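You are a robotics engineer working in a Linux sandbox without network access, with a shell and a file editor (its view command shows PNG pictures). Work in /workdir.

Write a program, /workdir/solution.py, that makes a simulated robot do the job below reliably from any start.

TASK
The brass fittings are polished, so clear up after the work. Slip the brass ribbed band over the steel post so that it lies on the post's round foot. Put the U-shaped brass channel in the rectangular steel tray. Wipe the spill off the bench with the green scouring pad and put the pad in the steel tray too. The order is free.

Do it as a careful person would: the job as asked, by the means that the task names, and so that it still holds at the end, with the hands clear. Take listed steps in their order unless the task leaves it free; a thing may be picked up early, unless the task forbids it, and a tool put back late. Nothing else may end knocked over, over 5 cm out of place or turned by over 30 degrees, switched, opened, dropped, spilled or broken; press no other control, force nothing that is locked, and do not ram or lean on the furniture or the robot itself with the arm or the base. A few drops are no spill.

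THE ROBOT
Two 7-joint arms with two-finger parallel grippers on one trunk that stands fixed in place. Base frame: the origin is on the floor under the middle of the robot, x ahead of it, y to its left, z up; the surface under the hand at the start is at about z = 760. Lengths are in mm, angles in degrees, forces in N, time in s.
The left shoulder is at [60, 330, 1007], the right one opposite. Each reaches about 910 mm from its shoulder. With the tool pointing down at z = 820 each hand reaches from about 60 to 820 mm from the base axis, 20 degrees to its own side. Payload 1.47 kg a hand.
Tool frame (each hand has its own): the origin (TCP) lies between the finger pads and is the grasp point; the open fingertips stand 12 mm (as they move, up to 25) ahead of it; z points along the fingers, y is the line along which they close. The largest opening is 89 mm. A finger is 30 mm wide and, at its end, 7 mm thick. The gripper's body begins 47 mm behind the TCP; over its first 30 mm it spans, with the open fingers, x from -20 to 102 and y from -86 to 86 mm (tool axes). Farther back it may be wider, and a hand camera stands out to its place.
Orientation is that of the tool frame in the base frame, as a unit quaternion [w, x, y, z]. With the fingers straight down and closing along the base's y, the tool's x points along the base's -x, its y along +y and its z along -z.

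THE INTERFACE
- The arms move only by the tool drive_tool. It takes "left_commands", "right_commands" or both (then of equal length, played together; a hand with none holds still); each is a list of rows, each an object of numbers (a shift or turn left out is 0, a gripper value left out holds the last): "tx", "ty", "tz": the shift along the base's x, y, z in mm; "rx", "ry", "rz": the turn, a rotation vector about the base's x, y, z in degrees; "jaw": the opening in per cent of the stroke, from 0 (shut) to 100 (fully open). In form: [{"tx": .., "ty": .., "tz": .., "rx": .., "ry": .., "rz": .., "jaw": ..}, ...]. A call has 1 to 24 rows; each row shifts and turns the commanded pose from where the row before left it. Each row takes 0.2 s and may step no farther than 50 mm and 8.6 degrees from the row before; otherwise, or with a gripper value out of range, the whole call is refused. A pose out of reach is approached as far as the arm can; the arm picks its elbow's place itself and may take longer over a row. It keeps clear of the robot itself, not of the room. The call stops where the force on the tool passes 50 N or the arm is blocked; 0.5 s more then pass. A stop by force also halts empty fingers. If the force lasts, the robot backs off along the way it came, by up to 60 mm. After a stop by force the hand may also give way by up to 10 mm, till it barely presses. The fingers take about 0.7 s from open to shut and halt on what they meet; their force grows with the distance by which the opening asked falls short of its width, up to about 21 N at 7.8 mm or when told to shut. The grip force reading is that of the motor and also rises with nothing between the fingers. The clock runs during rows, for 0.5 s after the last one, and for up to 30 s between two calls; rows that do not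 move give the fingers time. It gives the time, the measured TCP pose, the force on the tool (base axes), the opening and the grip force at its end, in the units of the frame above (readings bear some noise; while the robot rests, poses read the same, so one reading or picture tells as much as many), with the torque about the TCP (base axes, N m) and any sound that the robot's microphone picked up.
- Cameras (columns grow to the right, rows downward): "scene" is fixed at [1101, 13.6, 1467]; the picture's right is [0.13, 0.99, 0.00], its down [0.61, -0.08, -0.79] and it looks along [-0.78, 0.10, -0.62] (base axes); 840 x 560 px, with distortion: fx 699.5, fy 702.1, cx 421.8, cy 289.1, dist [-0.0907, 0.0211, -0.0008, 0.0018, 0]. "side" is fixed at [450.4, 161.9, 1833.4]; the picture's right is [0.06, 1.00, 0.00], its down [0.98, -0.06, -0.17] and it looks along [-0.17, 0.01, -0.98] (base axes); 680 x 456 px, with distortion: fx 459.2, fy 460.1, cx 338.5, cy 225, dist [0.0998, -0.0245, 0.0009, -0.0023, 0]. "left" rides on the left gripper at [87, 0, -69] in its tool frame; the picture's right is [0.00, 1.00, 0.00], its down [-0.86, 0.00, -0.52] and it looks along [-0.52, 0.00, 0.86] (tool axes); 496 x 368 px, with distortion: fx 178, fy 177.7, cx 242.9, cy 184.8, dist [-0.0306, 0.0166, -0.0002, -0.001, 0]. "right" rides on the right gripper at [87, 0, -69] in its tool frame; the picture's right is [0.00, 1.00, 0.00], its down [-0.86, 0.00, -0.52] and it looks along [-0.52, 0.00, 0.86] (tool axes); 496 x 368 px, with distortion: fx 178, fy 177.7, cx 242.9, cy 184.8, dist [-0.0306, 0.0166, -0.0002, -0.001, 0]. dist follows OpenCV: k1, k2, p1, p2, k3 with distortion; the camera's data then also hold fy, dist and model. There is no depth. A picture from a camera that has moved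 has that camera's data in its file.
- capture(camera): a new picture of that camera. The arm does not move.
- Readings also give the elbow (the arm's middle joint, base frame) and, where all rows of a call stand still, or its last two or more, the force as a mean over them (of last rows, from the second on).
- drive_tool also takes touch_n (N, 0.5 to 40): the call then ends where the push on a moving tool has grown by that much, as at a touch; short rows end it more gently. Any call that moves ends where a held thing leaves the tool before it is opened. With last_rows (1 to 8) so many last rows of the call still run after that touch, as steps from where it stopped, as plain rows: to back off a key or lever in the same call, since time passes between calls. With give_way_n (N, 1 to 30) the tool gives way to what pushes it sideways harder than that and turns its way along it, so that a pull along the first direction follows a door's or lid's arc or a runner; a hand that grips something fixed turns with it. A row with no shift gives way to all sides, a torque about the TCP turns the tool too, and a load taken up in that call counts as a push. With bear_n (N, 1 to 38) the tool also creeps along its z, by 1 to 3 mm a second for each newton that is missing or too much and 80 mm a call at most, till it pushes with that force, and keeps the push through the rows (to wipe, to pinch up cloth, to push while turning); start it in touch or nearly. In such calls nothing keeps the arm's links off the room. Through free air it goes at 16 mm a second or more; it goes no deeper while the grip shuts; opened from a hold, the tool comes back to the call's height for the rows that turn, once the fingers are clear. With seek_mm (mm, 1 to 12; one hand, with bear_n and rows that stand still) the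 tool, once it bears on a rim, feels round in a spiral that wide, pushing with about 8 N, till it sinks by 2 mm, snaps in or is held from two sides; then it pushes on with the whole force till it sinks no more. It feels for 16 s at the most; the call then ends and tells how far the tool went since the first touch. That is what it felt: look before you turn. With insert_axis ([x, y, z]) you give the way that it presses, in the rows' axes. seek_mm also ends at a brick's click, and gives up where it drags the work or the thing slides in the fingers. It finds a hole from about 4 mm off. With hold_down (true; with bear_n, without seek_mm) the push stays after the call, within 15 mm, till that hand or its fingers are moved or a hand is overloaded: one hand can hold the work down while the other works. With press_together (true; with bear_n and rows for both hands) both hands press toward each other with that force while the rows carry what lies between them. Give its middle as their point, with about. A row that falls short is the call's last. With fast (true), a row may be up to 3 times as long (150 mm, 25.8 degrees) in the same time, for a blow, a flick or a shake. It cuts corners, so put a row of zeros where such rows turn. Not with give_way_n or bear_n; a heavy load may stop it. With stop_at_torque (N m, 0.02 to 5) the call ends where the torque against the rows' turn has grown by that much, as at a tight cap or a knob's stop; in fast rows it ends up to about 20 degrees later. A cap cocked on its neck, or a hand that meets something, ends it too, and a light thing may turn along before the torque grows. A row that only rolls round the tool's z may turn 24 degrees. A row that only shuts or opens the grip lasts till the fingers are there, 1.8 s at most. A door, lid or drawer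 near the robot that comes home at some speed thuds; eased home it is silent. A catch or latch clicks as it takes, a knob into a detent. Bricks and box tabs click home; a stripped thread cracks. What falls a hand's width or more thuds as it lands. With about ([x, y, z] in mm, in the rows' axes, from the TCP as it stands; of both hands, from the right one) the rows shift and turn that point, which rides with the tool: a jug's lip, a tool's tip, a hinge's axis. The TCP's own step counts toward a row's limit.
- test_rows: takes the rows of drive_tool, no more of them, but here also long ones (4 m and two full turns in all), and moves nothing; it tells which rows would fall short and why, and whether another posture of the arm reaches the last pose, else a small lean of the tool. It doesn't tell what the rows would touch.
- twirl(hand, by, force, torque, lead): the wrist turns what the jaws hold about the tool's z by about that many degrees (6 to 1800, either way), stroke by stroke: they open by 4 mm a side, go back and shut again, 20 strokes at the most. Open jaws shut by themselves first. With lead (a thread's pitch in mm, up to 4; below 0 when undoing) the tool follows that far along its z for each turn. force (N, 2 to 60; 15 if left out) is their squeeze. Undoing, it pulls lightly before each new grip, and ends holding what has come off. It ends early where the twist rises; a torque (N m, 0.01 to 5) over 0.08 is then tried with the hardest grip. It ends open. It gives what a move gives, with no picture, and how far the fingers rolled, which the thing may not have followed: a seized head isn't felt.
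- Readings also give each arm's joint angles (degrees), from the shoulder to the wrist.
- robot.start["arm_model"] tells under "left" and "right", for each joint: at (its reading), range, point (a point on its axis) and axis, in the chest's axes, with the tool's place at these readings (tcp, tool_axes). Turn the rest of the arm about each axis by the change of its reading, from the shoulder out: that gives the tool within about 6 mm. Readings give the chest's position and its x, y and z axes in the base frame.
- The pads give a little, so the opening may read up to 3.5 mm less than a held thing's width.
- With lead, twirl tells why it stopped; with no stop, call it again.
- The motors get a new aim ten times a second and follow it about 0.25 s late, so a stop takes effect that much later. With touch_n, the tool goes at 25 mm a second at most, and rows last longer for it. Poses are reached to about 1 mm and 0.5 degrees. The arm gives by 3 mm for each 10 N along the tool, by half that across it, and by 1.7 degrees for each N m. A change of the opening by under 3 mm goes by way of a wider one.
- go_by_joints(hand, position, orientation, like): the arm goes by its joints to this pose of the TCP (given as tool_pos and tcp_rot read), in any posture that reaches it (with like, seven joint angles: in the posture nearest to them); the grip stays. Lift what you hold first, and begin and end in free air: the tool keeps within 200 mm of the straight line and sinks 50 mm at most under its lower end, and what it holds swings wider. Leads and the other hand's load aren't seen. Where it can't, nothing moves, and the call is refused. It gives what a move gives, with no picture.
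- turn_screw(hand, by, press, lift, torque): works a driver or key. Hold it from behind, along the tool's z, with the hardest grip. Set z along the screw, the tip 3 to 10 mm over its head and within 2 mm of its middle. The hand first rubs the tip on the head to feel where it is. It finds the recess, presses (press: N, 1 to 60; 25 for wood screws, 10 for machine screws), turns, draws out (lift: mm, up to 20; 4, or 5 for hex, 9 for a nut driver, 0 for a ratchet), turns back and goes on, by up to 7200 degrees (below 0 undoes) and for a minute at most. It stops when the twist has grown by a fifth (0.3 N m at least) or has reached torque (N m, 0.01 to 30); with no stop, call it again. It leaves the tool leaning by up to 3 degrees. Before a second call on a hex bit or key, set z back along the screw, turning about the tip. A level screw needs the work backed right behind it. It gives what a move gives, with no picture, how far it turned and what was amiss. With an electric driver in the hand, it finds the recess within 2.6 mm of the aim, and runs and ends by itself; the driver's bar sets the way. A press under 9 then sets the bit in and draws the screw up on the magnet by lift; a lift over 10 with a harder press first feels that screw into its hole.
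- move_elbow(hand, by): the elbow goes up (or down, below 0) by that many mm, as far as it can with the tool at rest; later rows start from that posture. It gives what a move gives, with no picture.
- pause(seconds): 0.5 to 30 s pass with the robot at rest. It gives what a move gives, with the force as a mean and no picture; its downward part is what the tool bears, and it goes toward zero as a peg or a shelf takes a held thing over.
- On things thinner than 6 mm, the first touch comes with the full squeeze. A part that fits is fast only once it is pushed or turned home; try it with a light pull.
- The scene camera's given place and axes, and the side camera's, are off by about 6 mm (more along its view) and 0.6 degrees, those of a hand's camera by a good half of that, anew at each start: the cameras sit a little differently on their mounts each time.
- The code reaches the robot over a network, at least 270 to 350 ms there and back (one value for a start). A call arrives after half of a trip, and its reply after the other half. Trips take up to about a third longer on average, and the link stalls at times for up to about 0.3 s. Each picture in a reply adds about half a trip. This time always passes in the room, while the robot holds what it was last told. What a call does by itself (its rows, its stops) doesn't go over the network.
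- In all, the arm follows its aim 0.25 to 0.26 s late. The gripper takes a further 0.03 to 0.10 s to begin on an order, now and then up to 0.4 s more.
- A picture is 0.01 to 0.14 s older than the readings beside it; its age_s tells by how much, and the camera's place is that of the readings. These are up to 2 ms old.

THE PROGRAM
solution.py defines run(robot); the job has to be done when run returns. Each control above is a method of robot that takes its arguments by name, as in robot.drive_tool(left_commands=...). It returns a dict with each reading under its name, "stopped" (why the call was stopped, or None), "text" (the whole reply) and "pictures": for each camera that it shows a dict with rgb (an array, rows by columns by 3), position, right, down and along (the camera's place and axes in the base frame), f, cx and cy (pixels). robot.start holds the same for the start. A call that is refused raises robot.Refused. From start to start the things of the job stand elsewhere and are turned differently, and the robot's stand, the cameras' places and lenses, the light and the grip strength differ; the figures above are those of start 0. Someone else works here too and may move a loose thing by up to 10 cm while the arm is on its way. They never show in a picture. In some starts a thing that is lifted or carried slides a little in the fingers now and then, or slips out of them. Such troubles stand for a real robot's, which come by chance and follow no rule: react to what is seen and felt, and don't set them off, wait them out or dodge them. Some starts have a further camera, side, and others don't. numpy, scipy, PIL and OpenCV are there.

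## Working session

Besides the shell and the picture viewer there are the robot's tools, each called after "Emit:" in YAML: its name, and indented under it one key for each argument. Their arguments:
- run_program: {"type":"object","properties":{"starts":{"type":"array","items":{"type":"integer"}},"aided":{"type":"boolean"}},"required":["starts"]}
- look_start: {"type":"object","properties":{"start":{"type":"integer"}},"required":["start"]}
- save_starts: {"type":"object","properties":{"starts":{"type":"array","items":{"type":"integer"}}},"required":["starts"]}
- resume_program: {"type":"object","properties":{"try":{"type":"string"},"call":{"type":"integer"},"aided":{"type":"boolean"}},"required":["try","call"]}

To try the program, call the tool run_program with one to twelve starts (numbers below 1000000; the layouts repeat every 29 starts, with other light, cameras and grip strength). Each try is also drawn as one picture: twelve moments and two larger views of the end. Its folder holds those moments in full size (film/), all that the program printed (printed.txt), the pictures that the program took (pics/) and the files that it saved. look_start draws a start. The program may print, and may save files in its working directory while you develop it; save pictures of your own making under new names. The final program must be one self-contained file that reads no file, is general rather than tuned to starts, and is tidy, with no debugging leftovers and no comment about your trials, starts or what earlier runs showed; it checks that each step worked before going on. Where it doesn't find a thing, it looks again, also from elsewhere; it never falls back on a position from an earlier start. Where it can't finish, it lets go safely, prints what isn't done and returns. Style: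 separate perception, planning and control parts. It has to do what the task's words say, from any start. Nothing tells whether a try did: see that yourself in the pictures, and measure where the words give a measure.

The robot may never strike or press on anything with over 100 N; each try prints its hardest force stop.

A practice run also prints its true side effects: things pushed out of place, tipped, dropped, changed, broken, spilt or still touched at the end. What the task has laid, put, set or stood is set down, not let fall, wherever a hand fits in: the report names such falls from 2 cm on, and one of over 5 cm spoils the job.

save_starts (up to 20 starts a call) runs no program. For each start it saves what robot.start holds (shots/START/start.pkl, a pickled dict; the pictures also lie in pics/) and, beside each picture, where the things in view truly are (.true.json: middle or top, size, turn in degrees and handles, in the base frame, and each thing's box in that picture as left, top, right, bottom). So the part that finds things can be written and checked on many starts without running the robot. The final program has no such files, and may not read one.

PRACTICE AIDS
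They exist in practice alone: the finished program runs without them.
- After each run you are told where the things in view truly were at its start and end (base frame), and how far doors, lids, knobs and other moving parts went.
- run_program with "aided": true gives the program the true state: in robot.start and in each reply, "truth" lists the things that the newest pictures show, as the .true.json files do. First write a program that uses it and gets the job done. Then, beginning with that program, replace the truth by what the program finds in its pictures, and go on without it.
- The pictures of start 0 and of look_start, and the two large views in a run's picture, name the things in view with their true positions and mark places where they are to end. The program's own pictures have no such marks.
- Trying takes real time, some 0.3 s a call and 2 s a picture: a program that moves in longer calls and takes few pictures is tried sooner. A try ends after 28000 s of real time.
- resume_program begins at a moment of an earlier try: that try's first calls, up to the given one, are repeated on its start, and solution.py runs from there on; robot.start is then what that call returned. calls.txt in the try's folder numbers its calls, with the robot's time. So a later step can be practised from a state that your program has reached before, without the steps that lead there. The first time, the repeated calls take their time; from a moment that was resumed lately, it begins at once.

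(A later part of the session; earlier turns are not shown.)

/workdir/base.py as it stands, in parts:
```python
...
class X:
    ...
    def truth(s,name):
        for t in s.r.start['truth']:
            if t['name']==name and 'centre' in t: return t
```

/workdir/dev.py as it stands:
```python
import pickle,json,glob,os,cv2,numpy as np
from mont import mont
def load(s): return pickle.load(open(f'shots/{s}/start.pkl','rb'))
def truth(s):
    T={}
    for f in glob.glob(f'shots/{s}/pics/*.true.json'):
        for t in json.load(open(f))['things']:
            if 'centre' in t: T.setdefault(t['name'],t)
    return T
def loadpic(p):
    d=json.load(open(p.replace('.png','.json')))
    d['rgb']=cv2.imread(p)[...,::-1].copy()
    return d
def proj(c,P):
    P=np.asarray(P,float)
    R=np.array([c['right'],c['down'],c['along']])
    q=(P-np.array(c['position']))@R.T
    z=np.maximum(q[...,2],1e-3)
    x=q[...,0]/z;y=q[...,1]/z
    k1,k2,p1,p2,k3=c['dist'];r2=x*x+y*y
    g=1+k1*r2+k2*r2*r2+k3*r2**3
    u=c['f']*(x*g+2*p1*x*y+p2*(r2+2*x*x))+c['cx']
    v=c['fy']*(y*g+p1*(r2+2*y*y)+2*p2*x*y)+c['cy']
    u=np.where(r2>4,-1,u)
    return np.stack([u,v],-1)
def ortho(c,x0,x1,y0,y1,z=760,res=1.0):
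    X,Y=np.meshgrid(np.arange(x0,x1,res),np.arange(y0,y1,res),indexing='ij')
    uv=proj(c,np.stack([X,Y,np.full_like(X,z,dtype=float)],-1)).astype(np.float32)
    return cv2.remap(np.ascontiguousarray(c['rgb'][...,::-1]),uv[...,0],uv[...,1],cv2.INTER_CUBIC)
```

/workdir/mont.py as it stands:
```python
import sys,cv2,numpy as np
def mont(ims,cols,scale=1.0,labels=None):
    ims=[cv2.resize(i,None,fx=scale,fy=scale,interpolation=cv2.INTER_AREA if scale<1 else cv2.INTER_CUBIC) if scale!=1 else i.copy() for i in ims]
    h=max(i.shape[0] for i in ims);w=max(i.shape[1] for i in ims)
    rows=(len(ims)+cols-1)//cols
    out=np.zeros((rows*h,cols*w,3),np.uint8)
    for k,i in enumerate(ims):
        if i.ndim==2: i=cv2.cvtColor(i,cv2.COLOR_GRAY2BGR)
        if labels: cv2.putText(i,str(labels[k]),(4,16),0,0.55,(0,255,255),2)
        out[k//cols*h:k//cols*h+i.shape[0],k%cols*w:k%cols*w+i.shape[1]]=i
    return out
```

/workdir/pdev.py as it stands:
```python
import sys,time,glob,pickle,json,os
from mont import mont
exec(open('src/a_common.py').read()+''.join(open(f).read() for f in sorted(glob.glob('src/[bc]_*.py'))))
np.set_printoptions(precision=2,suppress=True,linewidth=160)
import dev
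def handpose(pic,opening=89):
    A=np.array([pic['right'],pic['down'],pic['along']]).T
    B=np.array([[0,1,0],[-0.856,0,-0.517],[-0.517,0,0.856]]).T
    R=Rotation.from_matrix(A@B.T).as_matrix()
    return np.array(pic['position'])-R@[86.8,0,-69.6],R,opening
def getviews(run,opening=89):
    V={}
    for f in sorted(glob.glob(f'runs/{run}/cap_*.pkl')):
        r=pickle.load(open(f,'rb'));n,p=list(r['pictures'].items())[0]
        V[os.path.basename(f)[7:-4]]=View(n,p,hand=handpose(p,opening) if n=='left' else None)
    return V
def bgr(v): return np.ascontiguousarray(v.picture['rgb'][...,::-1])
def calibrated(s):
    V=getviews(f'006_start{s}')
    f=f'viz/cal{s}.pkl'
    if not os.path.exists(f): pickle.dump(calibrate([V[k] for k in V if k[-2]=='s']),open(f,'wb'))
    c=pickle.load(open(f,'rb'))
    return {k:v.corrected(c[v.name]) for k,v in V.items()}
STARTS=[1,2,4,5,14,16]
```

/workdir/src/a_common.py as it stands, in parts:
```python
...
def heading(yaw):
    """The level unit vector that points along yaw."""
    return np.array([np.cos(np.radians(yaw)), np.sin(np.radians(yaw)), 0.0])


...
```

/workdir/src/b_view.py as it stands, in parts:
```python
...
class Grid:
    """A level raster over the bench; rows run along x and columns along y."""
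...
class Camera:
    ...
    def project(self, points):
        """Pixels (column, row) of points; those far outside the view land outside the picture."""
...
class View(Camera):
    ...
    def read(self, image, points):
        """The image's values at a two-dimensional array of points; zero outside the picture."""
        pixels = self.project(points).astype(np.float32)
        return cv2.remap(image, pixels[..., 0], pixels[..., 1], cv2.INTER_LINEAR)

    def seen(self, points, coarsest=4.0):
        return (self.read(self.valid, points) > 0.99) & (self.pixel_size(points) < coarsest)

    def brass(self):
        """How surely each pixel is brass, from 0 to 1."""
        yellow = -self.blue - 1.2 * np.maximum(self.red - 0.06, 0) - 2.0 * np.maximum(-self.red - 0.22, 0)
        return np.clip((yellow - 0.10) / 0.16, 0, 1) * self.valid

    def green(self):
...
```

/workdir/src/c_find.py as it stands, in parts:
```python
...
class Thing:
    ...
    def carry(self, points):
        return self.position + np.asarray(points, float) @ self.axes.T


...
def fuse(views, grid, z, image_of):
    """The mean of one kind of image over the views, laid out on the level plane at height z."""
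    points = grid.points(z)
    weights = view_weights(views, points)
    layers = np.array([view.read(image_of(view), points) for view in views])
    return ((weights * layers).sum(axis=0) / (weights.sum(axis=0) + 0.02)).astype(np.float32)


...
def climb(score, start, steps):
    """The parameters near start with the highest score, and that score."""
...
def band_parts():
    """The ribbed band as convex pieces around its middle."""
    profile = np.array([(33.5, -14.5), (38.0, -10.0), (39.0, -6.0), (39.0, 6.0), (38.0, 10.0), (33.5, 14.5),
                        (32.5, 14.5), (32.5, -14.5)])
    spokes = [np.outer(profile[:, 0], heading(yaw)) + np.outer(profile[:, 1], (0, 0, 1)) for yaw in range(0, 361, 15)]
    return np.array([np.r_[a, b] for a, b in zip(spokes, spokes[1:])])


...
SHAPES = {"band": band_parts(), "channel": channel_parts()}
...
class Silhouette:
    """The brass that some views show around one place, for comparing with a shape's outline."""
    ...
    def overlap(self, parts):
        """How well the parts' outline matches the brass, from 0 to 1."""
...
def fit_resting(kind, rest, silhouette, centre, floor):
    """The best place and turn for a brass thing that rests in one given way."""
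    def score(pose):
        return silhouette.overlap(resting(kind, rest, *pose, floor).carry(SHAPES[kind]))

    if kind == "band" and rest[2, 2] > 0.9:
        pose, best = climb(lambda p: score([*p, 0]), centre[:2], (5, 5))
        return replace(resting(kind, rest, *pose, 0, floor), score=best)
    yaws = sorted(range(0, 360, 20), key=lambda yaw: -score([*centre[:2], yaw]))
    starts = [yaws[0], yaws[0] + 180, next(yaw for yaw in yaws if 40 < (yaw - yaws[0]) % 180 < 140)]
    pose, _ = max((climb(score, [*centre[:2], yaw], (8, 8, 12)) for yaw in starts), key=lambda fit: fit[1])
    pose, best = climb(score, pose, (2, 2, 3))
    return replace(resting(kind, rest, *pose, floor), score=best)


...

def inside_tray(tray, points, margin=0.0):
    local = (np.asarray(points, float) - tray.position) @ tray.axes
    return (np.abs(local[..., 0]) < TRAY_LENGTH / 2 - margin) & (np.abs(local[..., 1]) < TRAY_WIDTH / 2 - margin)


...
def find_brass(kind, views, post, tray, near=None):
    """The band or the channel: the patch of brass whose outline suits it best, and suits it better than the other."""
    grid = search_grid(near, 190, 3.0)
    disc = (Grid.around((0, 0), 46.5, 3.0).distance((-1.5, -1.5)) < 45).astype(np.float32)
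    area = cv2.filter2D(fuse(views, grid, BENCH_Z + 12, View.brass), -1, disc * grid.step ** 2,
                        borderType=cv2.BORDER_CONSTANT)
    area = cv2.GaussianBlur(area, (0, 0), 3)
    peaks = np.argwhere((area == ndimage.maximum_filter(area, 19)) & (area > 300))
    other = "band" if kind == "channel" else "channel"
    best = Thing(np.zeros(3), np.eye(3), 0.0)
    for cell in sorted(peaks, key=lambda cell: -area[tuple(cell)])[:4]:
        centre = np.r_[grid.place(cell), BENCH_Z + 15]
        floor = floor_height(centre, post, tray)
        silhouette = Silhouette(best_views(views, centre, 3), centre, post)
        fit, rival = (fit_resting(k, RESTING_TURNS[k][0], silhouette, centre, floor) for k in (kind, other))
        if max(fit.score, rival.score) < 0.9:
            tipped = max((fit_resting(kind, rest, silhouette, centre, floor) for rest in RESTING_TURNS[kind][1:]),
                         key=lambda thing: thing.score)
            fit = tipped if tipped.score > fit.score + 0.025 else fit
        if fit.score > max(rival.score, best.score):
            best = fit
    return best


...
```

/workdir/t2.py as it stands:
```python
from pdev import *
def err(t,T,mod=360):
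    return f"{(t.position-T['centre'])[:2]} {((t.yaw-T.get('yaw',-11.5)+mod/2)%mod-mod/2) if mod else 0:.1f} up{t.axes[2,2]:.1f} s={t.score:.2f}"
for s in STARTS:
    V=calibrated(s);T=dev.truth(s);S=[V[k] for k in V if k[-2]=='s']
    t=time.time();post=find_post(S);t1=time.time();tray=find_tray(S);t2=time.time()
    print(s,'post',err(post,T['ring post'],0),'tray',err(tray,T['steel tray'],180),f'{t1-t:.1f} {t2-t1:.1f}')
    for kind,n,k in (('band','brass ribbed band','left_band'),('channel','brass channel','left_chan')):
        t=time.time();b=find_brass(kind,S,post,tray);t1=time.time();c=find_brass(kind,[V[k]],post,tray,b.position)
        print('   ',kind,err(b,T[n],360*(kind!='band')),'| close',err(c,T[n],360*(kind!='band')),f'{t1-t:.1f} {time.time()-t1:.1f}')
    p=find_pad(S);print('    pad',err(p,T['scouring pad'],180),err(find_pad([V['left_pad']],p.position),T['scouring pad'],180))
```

```bash
cd /workdir; cat base.py; cat caps.py; ls runs/005_start0 runs/006_start5; cat runs/006_start5/printed.txt | tail -30 | cut -c1-250
```

```text
import numpy as np, cv2, pickle, os, time
from scipy.spatial.transform import Rotation as Rot
DOWN=Rot.from_quat([0,1,0,0])
def ori(yaw=0,tilt=0,roll=0):
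    return Rot.from_euler('z',yaw,degrees=True)*Rot.from_euler('y',-tilt,degrees=True)*Rot.from_euler('x',roll,degrees=True)*DOWN
class X:
    def __init__(s,robot):
        s.r=robot; s.st=dict(robot.start); s.n=0
    def upd(s,rep):
        s.st.update(rep); return rep
    def pose(s,h='left'):
        q=s.st[h+'_tcp_rot']
        return np.array(s.st[h+'_tool_pos'],float),Rot.from_quat([q[1],q[2],q[3],q[0]])
    def rows(s,h,p,R,jaw=None,step=45,astep=8):
        p0,R0=s.pose(h)
        d=np.array(p,float)-p0; w=np.degrees(((R or R0)*R0.inv()).as_rotvec()) if R is not None else np.zeros(3)
        n=int(max(1,np.ceil(np.linalg.norm(d)/step),np.ceil(np.linalg.norm(w)/astep)))
        row=dict(zip(['tx','ty','tz','rx','ry','rz'],[float(v) for v in np.r_[d,w]/n]))
        if jaw is not None: row['jaw']=jaw
        return [row]*n
    def drive(s,h,rows,**k):
        for i in range(0,len(rows),24):
            rep=s.upd(s.r.drive_tool(**{h+'_commands':rows[i:i+24]},**k))
            if rep['stopped']: break
        s.show(h,rep); return rep
    def show(s,h,rep):
        print('t',rep['time'],h,rep[h+'_tool_pos'],rep[h+'_tcp_rot'],'F',rep[h+'_wrist_force'],'op',rep[h+'_opening'],'gf',rep[h+'_grasp_force'],'J',rep[h+'_joint angles'],'stop',rep['stopped'],list(rep.get('pictures',{})))
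    def go(s,p,R=None,jaw=None,h='left',step=45,**k):
        p0,R0=s.pose(h)
        return s.drive(h,s.rows(h,p,R0 if R is None else R,jaw,step),**k)
    def jaw(s,j,h='left',**k):
        return s.drive(h,[{'jaw':j}],**k)
    def cap(s,c,tag=''):
        rep=s.upd(s.r.capture(camera=c))
        pickle.dump(rep,open(f'cap_{s.n:02d}_{c}_{tag}.pkl','wb')); s.n+=1
        return rep['pictures'][c]
    def truth(s,name):
        for t in s.r.start['truth']:
            if t['name']==name and 'centre' in t: return t
import sys
from dev import *
run=sys.argv[1]; pats=sys.argv[2].split(',') if len(sys.argv)>2 else ['']
ims=[];lab=[]
for f in sorted(glob.glob(f'runs/{run}*/cap_*.pkl')):
    if not any(p in os.path.basename(f) for p in pats): continue
    c=list(pickle.load(open(f,'rb'))['pictures'].values())[0]
    im=c['rgb'][...,::-1]
    if im.shape[1]>500: im=cv2.resize(im,(552,368),interpolation=cv2.INTER_AREA)
    ims.append(im);lab.append(os.path.basename(f)[4:-4])
cv2.imwrite('viz/a.png',mont(ims,3,1,lab))
runs/005_start0:
calls.txt
cap_00_left_touch.pkl
cap_01_scene_touch.pkl
cap_02_left_shut.pkl
cap_03_scene_shut.pkl
cap_04_left_up.pkl
cap_05_scene_up.pkl
cap_06_left_dn.pkl
cap_07_scene_dn.pkl
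cap_08_left_w.pkl
cap_09_scene_w.pkl
cap_10_left_after.pkl
cap_11_scene_after.pkl
film
film.png
pics
printed.txt
solution.py

runs/006_start5:
calls.txt
cap_00_left_s1.pkl
cap_01_left_s2.pkl
cap_02_left_s3.pkl
cap_03_left_s4.pkl
cap_04_left_s5.pkl
cap_05_scene_s5.pkl
cap_06_left_chan.pkl
cap_07_left_band.pkl
cap_08_left_pad.pkl
cap_09_left_spill.pkl
cap_10_scene_end.pkl
film
film.png
pics
printed.txt
solution.py
3.9 [ 300.1 -680.3 1149.8] [ 0.1 -0.3 -0.2] [ 0.1 -0.3  0. ] F [0.1, -0.3, 0.2] op 88.7 0.0 [   2  -14  -49   96  -10   93 -127] 
4.9 [ 371.9  275.5 1119.9] [-0.3  0.4 -0.1] [0. 0. 0.] F [-0.3, -0.8, -0.5] op 88.7 0.0 [  50  -35  -26  119  -15   93 -153] 
11.6 [ 480.2  520.2 1060.2] [0.2 0.2 0.2] [ 0.2  0.2 -0. ] F [0.1, 0.6, 0.1] op 88.7 0.0 [-15  -4  -9 106  -1  78 136] 
14.9 [ 450.2  330.9 1008.7] [ 0.2  0.9 -1.3] [0.1 0.1 0. ] F [-0.2, 1.4, -0.8] op 88.7 0.2 [  0 -17   0 127   0  70  90] 
18.5 [ 448.9 -118.5 1058.5] [-1.1  1.5 -1.5] [0.1 0.3 0. ] F [0.4, -0.2, 0.8] op 88.7 0.0 [ 31  27  26  68 -11  88  85] 
21.5 [ 498.2  202.5 1029.1] [-1.8  2.5 -0.9] [-0.2  0.  -0.1] F [-0.1, -0.3, -0.2] op 88.7 0.0 [  2  -4  13 112   1  73   5] 
24.6 [ 480.6  419.3 1008.2] [ 0.6 -0.7 -1.8] [-0.3 -0.  -0.2] F [-0.2, 0.4, -0.4] op 88.7 0.2 [-10  -9  -2 120   0  69 -12] 
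29.6 [ 347.2  299.9 1000. ] [ 1.2 -0.1  0. ] [-0.2 -0.  -0. ] F [-0.2, -0.6, 0.3] op 88.7 0.0 [-17 -40  18 144  12  75  84] 
31.1 [345.3 300.  879.6] [-0.7  0.  -0.4] [-0.2  0.2 -0. ] F [-0.2, -0.5, -0.2] op 88.7 0.0 [-16 -32  22 160  15  52  84] 
33.0 [ 344.8  301.7 1001.8] [-1.2  1.7  1.8] [-0.2 -0.3 -0. ] F [0.3, -0.4, 0.3] op 88.7 0.0 [-16 -41  17 144  12  75  84] 
35.0 [ 476.9  463.6 1000.7] [-0.1  0.6  0.7] [-0.2  0.1 -0. ] F [-0.5, 0.1, 0.2] op 88.7 0.0 [-26  -7   8 119   1  68  71] 
36.5 [477.  462.7 879.1] [ 0.  -0.3 -0.9] [-0.2  0.1 -0. ] F [0.2, 0.3, -0.3] op 88.7 0.1 [-26   1   8 132   0  48  72] 
38.4 [477.9 464.4 998.1] [ 0.9  1.4 -1.9] [-0.2 -0.1 -0. ] F [0.7, -1.5, -0.2] op 88.7 0.0 [-26  -7   7 119   1  68  71] 
40.9 [619.3 419.4 998.9] [-0.7  0.4 -1.1] [-0.2 -0.  -0. ] F [0.3, -0.4, 1.0] op 88.7 0.1 [-18  18  11  89  -3  73  83] 
43.1 [619.4 419.1 881.1] [-0.6  0.1  1.1] [-0.2 -0.  -0. ] F [-0.2, -0.3, -0.2] op 88.7 0.0 [-20  24  12 101  -6  56  85] 
45.0 [ 618.4  418.7 1000. ] [-1.6 -0.3  0. ] [-0.2 -0.  -0. ] F [0.4, 0.2, -0.6] op 88.7 0.1 [-19  18  12  89  -4  74  83] 
47.6 [359.3 199.7 997.9] [-0.7 -0.3 -2.1] [-0.1 -0.1 -0.1] F [-1.0, -0.7, -0.1] op 88.7 0.0 [ -7 -33  25 139  14  72 100] 
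49.0 [360.4 199.2 899.5] [ 0.4 -0.8 -0.5] [-0.2  0.2 -0. ] F [0.1, -0.2, -0.4] op 88.7 0.0 [ -7 -26  30 151  16  54 100] 
```

View /workdir/start0/pics/000_scene.png

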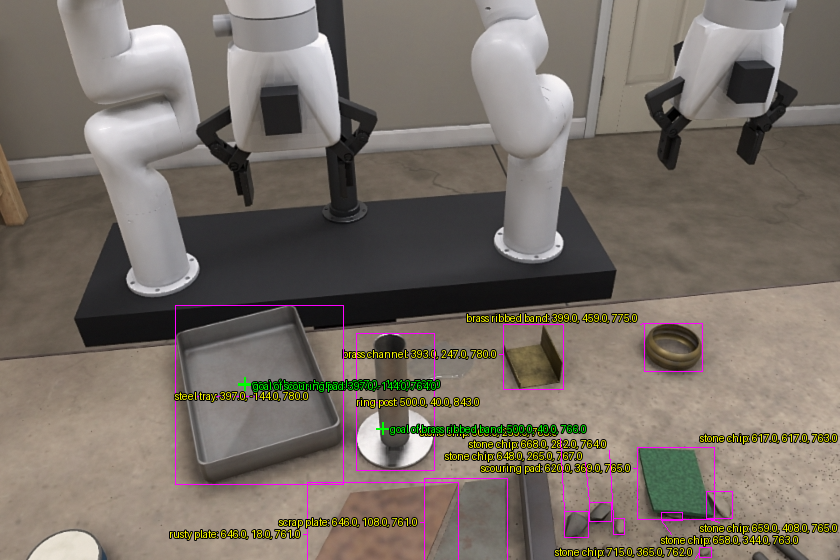

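```bash
cd /workdir; cat > t3.py <<'E'
from pdev import *
V=calibrated(5)
ims=[]
for k in ('left_chan','left_band','left_spill'):
    v=V[k]; ims+= [bgr(v),(v.brass()*255).astype(np.uint8)]
cv2.imwrite('viz/a.png',mont(ims,2,1))
print({k:(t['centre'],t.get('yaw')) for k,t in dev.truth(5).items() if 'brass' in k or 'post' in k})
E
python3 t3.py
```

```text
{'brass ribbed band': ([477.0, 463.0, 775.0], 134.0), 'brass channel': ([346.0, 300.0, 780.0], -144.0), 'ring post': ([500.0, 90.0, 843.0], -90.0)}
```

View /workdir/viz/a.png

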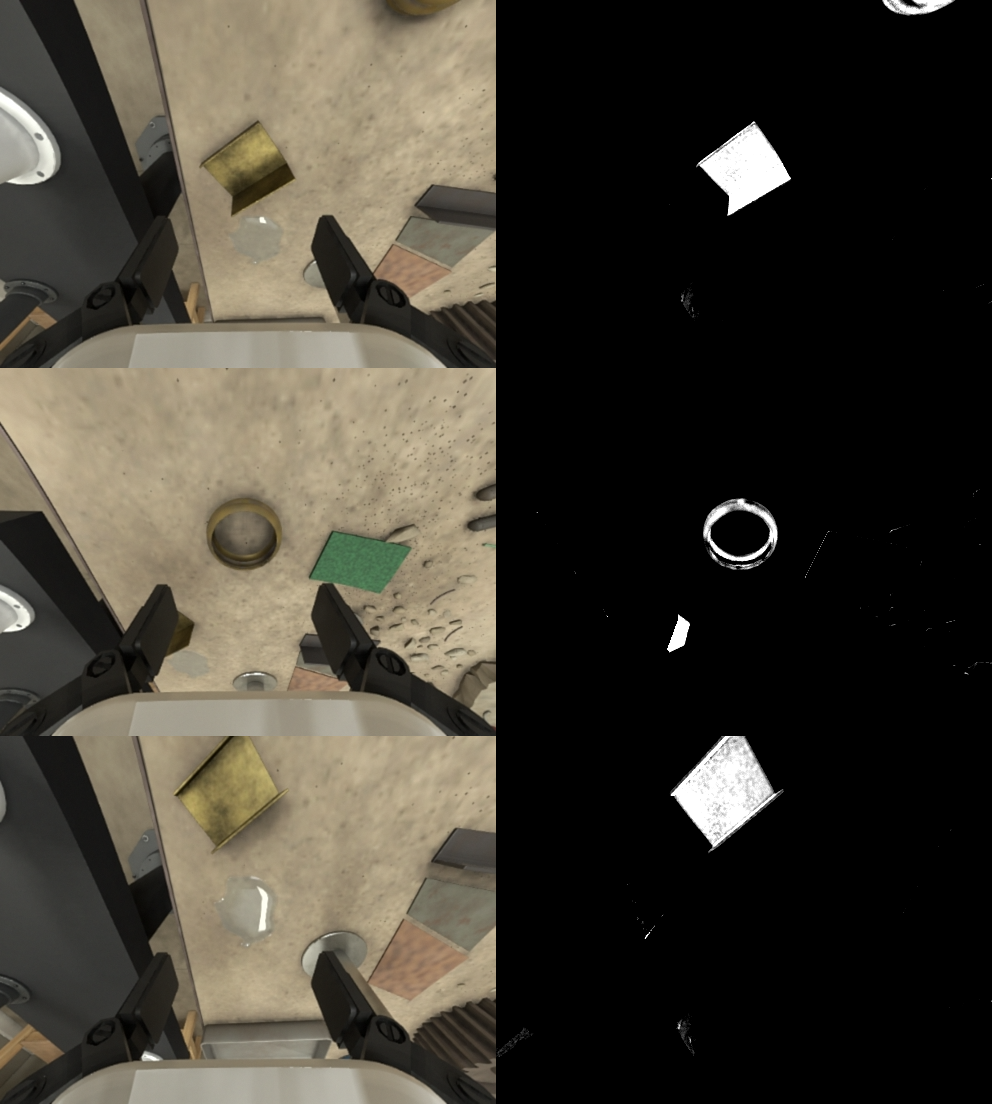

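```bash
cd /workdir; cat > t3.py <<'E'
from pdev import *
ims=[]
for s in STARTS:
    V=calibrated(s);T=dev.truth(s)
    v=V['left_band'];c=v.project(np.array(T['brass ribbed band']['centre']))
    def crop(im): return cv2.resize(cv2.getRectSubPix(np.ascontiguousarray(im),(100,100),(float(c[0]),float(c[1]))),(250,250),interpolation=cv2.INTER_CUBIC)
    g=lambda a,k:np.clip(128+a*k,0,255).astype(np.uint8)
    ims+=[crop(bgr(v)),crop(g(v.light,100)),crop(g(v.red,400)),crop(g(v.blue,300)),crop((v.brass()*255).astype(np.uint8))]
cv2.imwrite('viz/a.png',mont(ims,5,1))
E
python3 t3.py
```

```text
(no output)
```

View /workdir/viz/a.png

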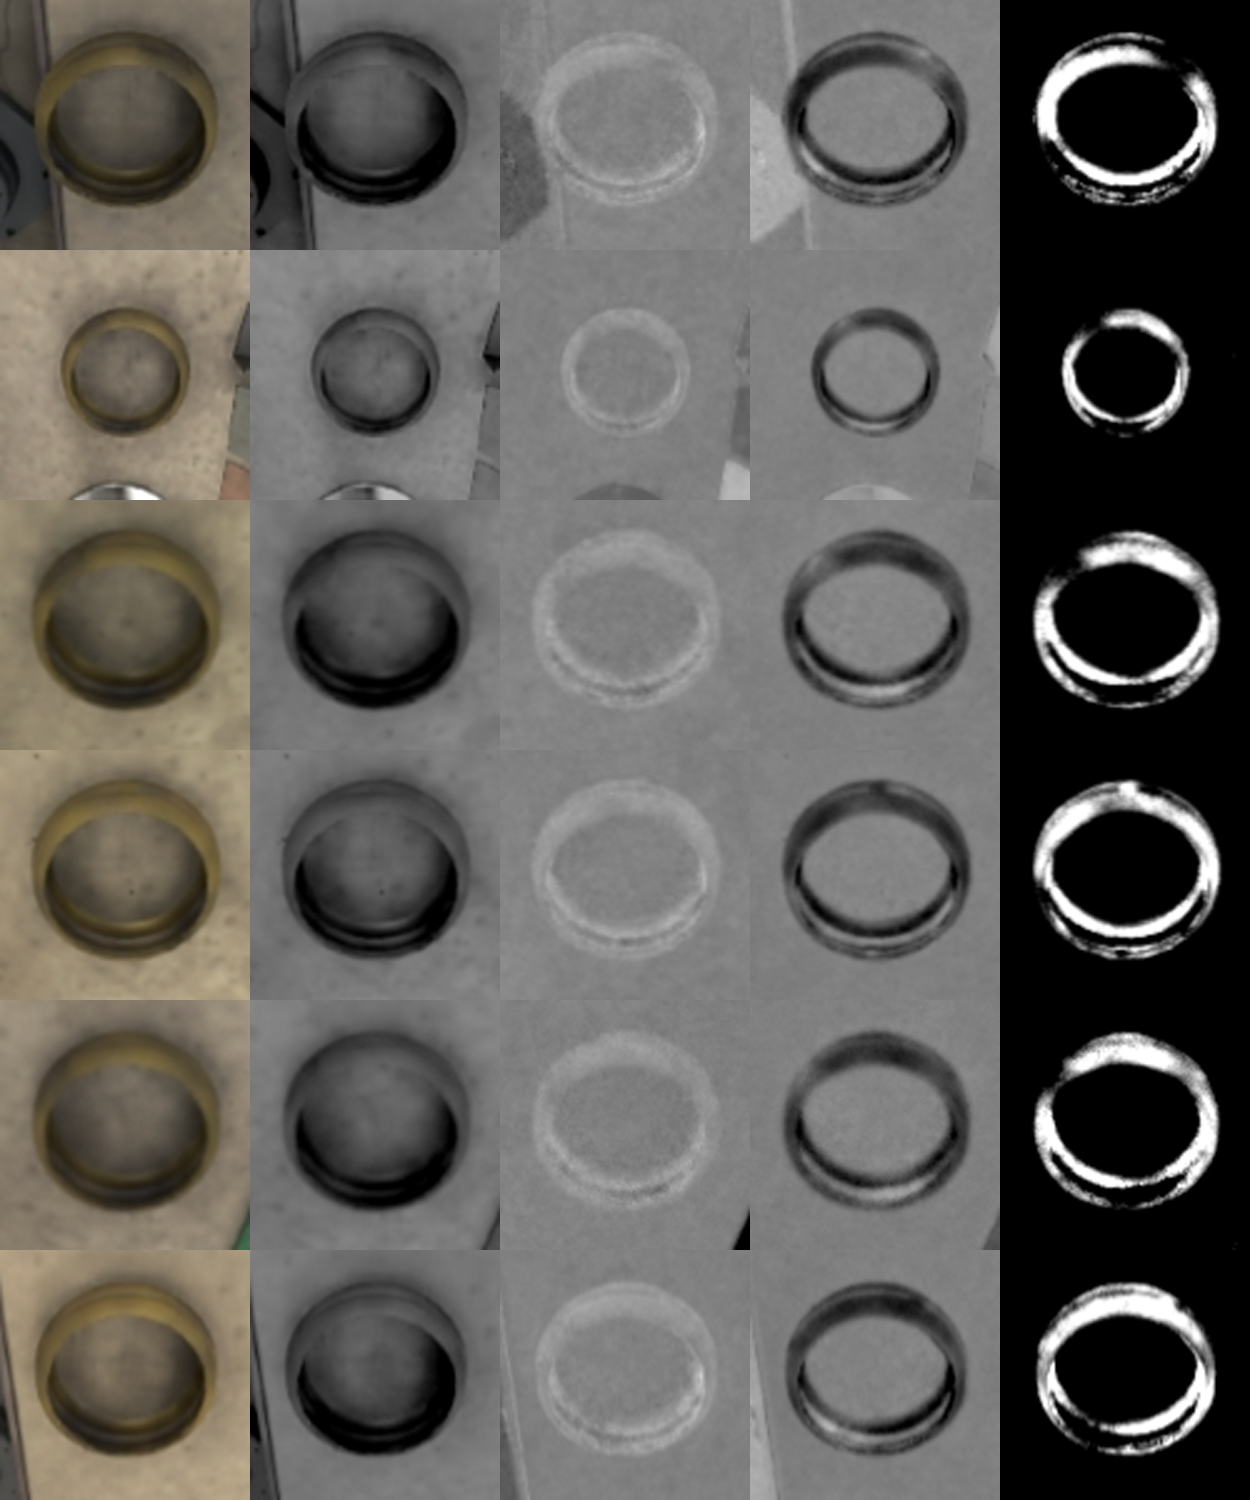

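```bash
cd /workdir; python3 - <<'E'
import re
s=open('src/b_view.py').read()
s=s.replace("""        yellow = -self.blue - 1.2 * np.maximum(self.red - 0.06, 0) - 2.0 * np.maximum(-self.red - 0.22, 0)
        return np.clip((yellow - 0.10) / 0.16, 0, 1) * self.valid
""","""        yellow = -self.blue - 1.5 * np.maximum(self.red - 0.12, 0) - 2.0 * np.maximum(-self.red - 0.22, 0)
        yellow += np.clip(self.red, 0, 0.06) * np.clip(-self.light / 0.5, 0, 1)
        return np.clip((yellow - 0.07) / 0.11, 0, 1) * self.valid
""")
open('src/b_view.py','w').write(s)
E
cat > t3.py <<'E'
from pdev import *
ims=[];S=[]
for s in STARTS:
    V=calibrated(s);T=dev.truth(s)
    v=V['left_band'];c3=np.array(T['brass ribbed band']['centre']);c=v.project(c3)
    S.append((Silhouette([v],c3),c3))
    ims+=[cv2.resize(cv2.getRectSubPix((v.brass()*255).astype(np.uint8),(100,100),(float(c[0]),float(c[1]))),(250,250),interpolation=cv2.INTER_CUBIC)]
def parts(p):
    ro,rt,ri,h,hm=p
    profile=np.array([(rt,-h),(ro,-hm),(ro,hm),(rt,h),(ri,h),(ri,-h)])
    spokes=[np.outer(profile[:,0],heading(y))+np.outer(profile[:,1],(0,0,1)) for y in range(0,361,15)]
    return np.array([np.r_[a,b] for a,b in zip(spokes,spokes[1:])])
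cs=[np.r_[climb(lambda p:sil.overlap(SHAPES['band']+np.r_[p,775]),c[:2],(2,2))[0],775] for sil,c in S]
print(np.array(cs)-[c for _,c in S],[round(sil.overlap(SHAPES['band']+c),2) for (sil,_),c in zip(S,cs)])
p,sc=climb(lambda p:np.mean([sil.overlap(parts(p)+c) for (sil,_),c in zip(S,cs)]),[39,34,32.5,14.5,6],[1.5]*5);print(p,sc)
V=calibrated(2)
ims2=[np.hstack([bgr(V[k]),cv2.cvtColor((V[k].brass()*255).astype(np.uint8),8)]) for k in ('left_s1','left_s2')]
cv2.imwrite('viz/a.png',mont(ims,6,1));cv2.imwrite('viz/b.png',mont(ims2,1,1))
E
python3 t3.py
```

```text
[[ 0.8   0.05  0.  ]
 [ 0.58 -0.06  0.  ]
 [ 0.9  -0.24  0.  ]
 [ 0.66  0.    0.  ]
 [ 0.72 -0.83  0.  ]
 [ 0.42  0.06  0.  ]] [0.91, 0.9, 0.91, 0.92, 0.92, 0.92]
[39.54 36.37 32.59 12.53  6.33] 0.9233175149007186
```

View /workdir/viz/a.png

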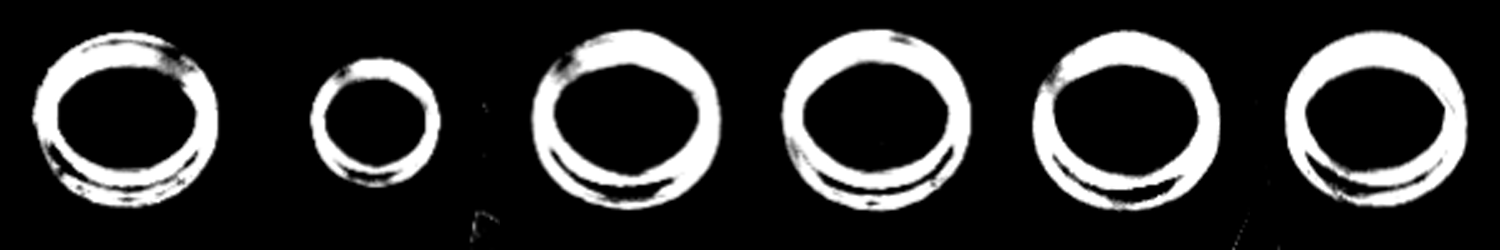

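View /workdir/viz/b.png

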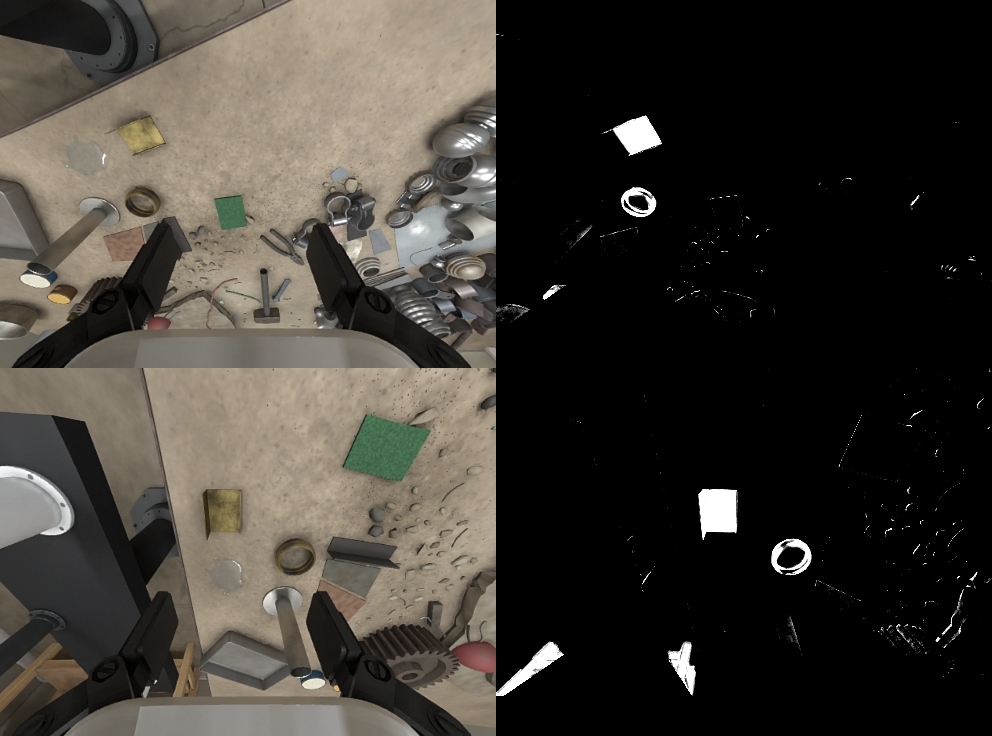

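```bash
cd /workdir; python3 - <<'E'
s=open('src/c_find.py').read()
s=s.replace("""    profile = np.array([(33.5, -14.5), (38.0, -10.0), (39.0, -6.0), (39.0, 6.0), (38.0, 10.0), (33.5, 14.5),
                        (32.5, 14.5), (32.5, -14.5)])
""","""    profile = np.array([(36.0, -13.0), (39.5, -6.0), (39.5, 6.0), (36.0, 13.0), (32.5, 13.0), (32.5, -13.0)])
""")
s=s.replace("""    yaws = sorted(range(0, 360, 20), key=lambda yaw: -score([*centre[:2], yaw]))
    starts = [yaws[0], yaws[0] + 180, next(yaw for yaw in yaws if 40 < (yaw - yaws[0]) % 180 < 140)]
    pose, _ = max((climb(score, [*centre[:2], yaw], (8, 8, 12)) for yaw in starts), key=lambda fit: fit[1])
""","""    likeliest = max(range(0, 360, 15), key=lambda yaw: score([*centre[:2], yaw]))
    pose, _ = max((climb(score, [*centre[:2], likeliest + quarter], (8, 8, 15)) for quarter in (0, 90, 180, 270)),
                  key=lambda fit: fit[1])
""")
s=s.replace("""        if fit.score > max(rival.score, best.score):
            best = fit
""","""        if fit.score > max(rival.score, best.score) and share_in_view(views, fit.carry(SHAPES[kind])) > 0.7:
            best = fit
""")
s=s.replace("""def inside_tray(""","""def share_in_view(views, points):
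    return float(np.any([view.seen(points) for view in views], axis=0).mean())


def inside_tray(""")
open('src/c_find.py','w').write(s)
E
python3 t2.py
cat > t3.py <<'E'
from pdev import *
ims=[]
for s in STARTS[:3]:
    V=calibrated(s);S=[V[k] for k in V if k[-2]=='s']
    g=Grid(*WORK_AREA,2.5)
    G=lambda a,k:np.clip(128+a*k,0,255).astype(np.uint8)
    rgb=np.dstack([fuse(S,g,760,lambda v:v.log[...,c]) for c in (2,1,0)])
    ims+=[np.clip(160*np.exp(rgb),0,255).astype(np.uint8),G(fuse(S,g,760,lambda v:v.blue-v.red),500),G(fuse(S,g,760,lambda v:v.light),150)]
cv2.imwrite('viz/a.png',mont(ims,3,1))
E
python3 t3.py
```

```text
1 post [-0.45  1.  ] 0.0 up1.0 s=0.71 tray [-0.05  3.1 ] 0.3 up1.0 s=0.58 1.1 5.4
    band [ 0.45 -0.13] 0.0 up1.0 s=0.91 | close [ 0.99 -1.  ] 0.0 up1.0 s=0.91 1.2 0.3
    channel [0.75 0.27] -1.0 up1.0 s=0.97 | close [ 0.59 -0.57] -0.0 up1.0 s=0.98 1.7 1.4
    pad [ 0.35 -0.36] -0.6 up1.0 s=0.92 [1.4  0.01] -1.7 up1.0 s=0.95
2 post [ 0.5  -0.27] 0.0 up1.0 s=0.77 tray [3.06 1.56] -0.4 up1.0 s=0.64 1.1 5.9
    band [ 0.46 -1.23] 0.0 up1.0 s=0.91 | close [ 0.42 -1.16] 0.0 up1.0 s=0.91 1.7 0.3
    channel [0.6  0.09] 0.0 up1.0 s=0.99 | close [0.95 0.09] -0.4 up1.0 s=0.99 2.5 0.8
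    pad [ 0.31 -1.07] 0.2 up1.0 s=0.92 [2.01 0.12] -0.8 up1.0 s=0.95
4 post [0.56 0.16] 0.0 up1.0 s=0.72 tray [0.34 3.14] -0.6 up1.0 s=0.52 1.0 5.5
    band [ 0.75 -0.22] 0.0 up1.0 s=0.92 | close [ 0.85 -1.39] 0.0 up1.0 s=0.91 1.4 0.5
    channel [ 1.02 -0.23] 0.5 up1.0 s=0.98 | close [ 1.06 -0.37] 0.2 up1.0 s=0.99 2.1 0.4
    pad [ 1.57 -1.19] -1.0 up1.0 s=0.93 [ 1.77 -0.2 ] -1.0 up1.0 s=0.94
5 post [-0.11  0.02] 0.0 up1.0 s=0.72 tray [1.1  0.05] 0.2 up1.0 s=0.60 1.1 5.3
    band [0.14 0.29] 0.0 up1.0 s=0.94 | close [ 0.73 -1.05] 0.0 up1.0 s=0.92 1.5 0.4
    channel [0.13 0.38] 0.6 up1.0 s=0.99 | close [0.6  0.25] 0.4 up1.0 s=0.99 2.0 0.2
    pad [ 0.21 -0.64] -0.8 up1.0 s=0.90 [ 1.43 -0.03] -0.4 up1.0 s=0.94
14 post [ 0.17 -1.13] 0.0 up1.0 s=0.72 tray [ 1.63 -1.57] -0.3 up1.0 s=0.60 1.0 5.4
    band [ 0.81 -0.84] 0.0 up1.0 s=0.92 | close [ 0.8 -2. ] 0.0 up1.0 s=0.93 1.5 0.2
    channel [-0.13 -0.71] -0.5 up1.0 s=0.98 | close [ 0.57 -0.51] -0.0 up1.0 s=0.98 2.1 0.1
    pad [ 0.12 -2.12] 0.2 up1.0 s=0.91 [ 1.41 -0.25] -0.5 up1.0 s=0.93
16 post [0.49 0.76] 0.0 up1.0 s=0.72 tray [2.39 3.51] -0.3 up1.0 s=0.57 1.1 5.2
    band [0.08 0.58] 0.0 up1.0 s=0.94 | close [ 0.39 -1.06] 0.0 up1.0 s=0.92 1.3 0.2
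    channel [0.33 0.43] 0.3 up1.0 s=0.98 | close [0.35 0.12] 0.4 up1.0 s=0.99 1.7 0.1
    pad [ 0.3  -0.45] 0.2 up1.0 s=0.92 [1.4 0.2] -0.5 up1.0 s=0.93
```

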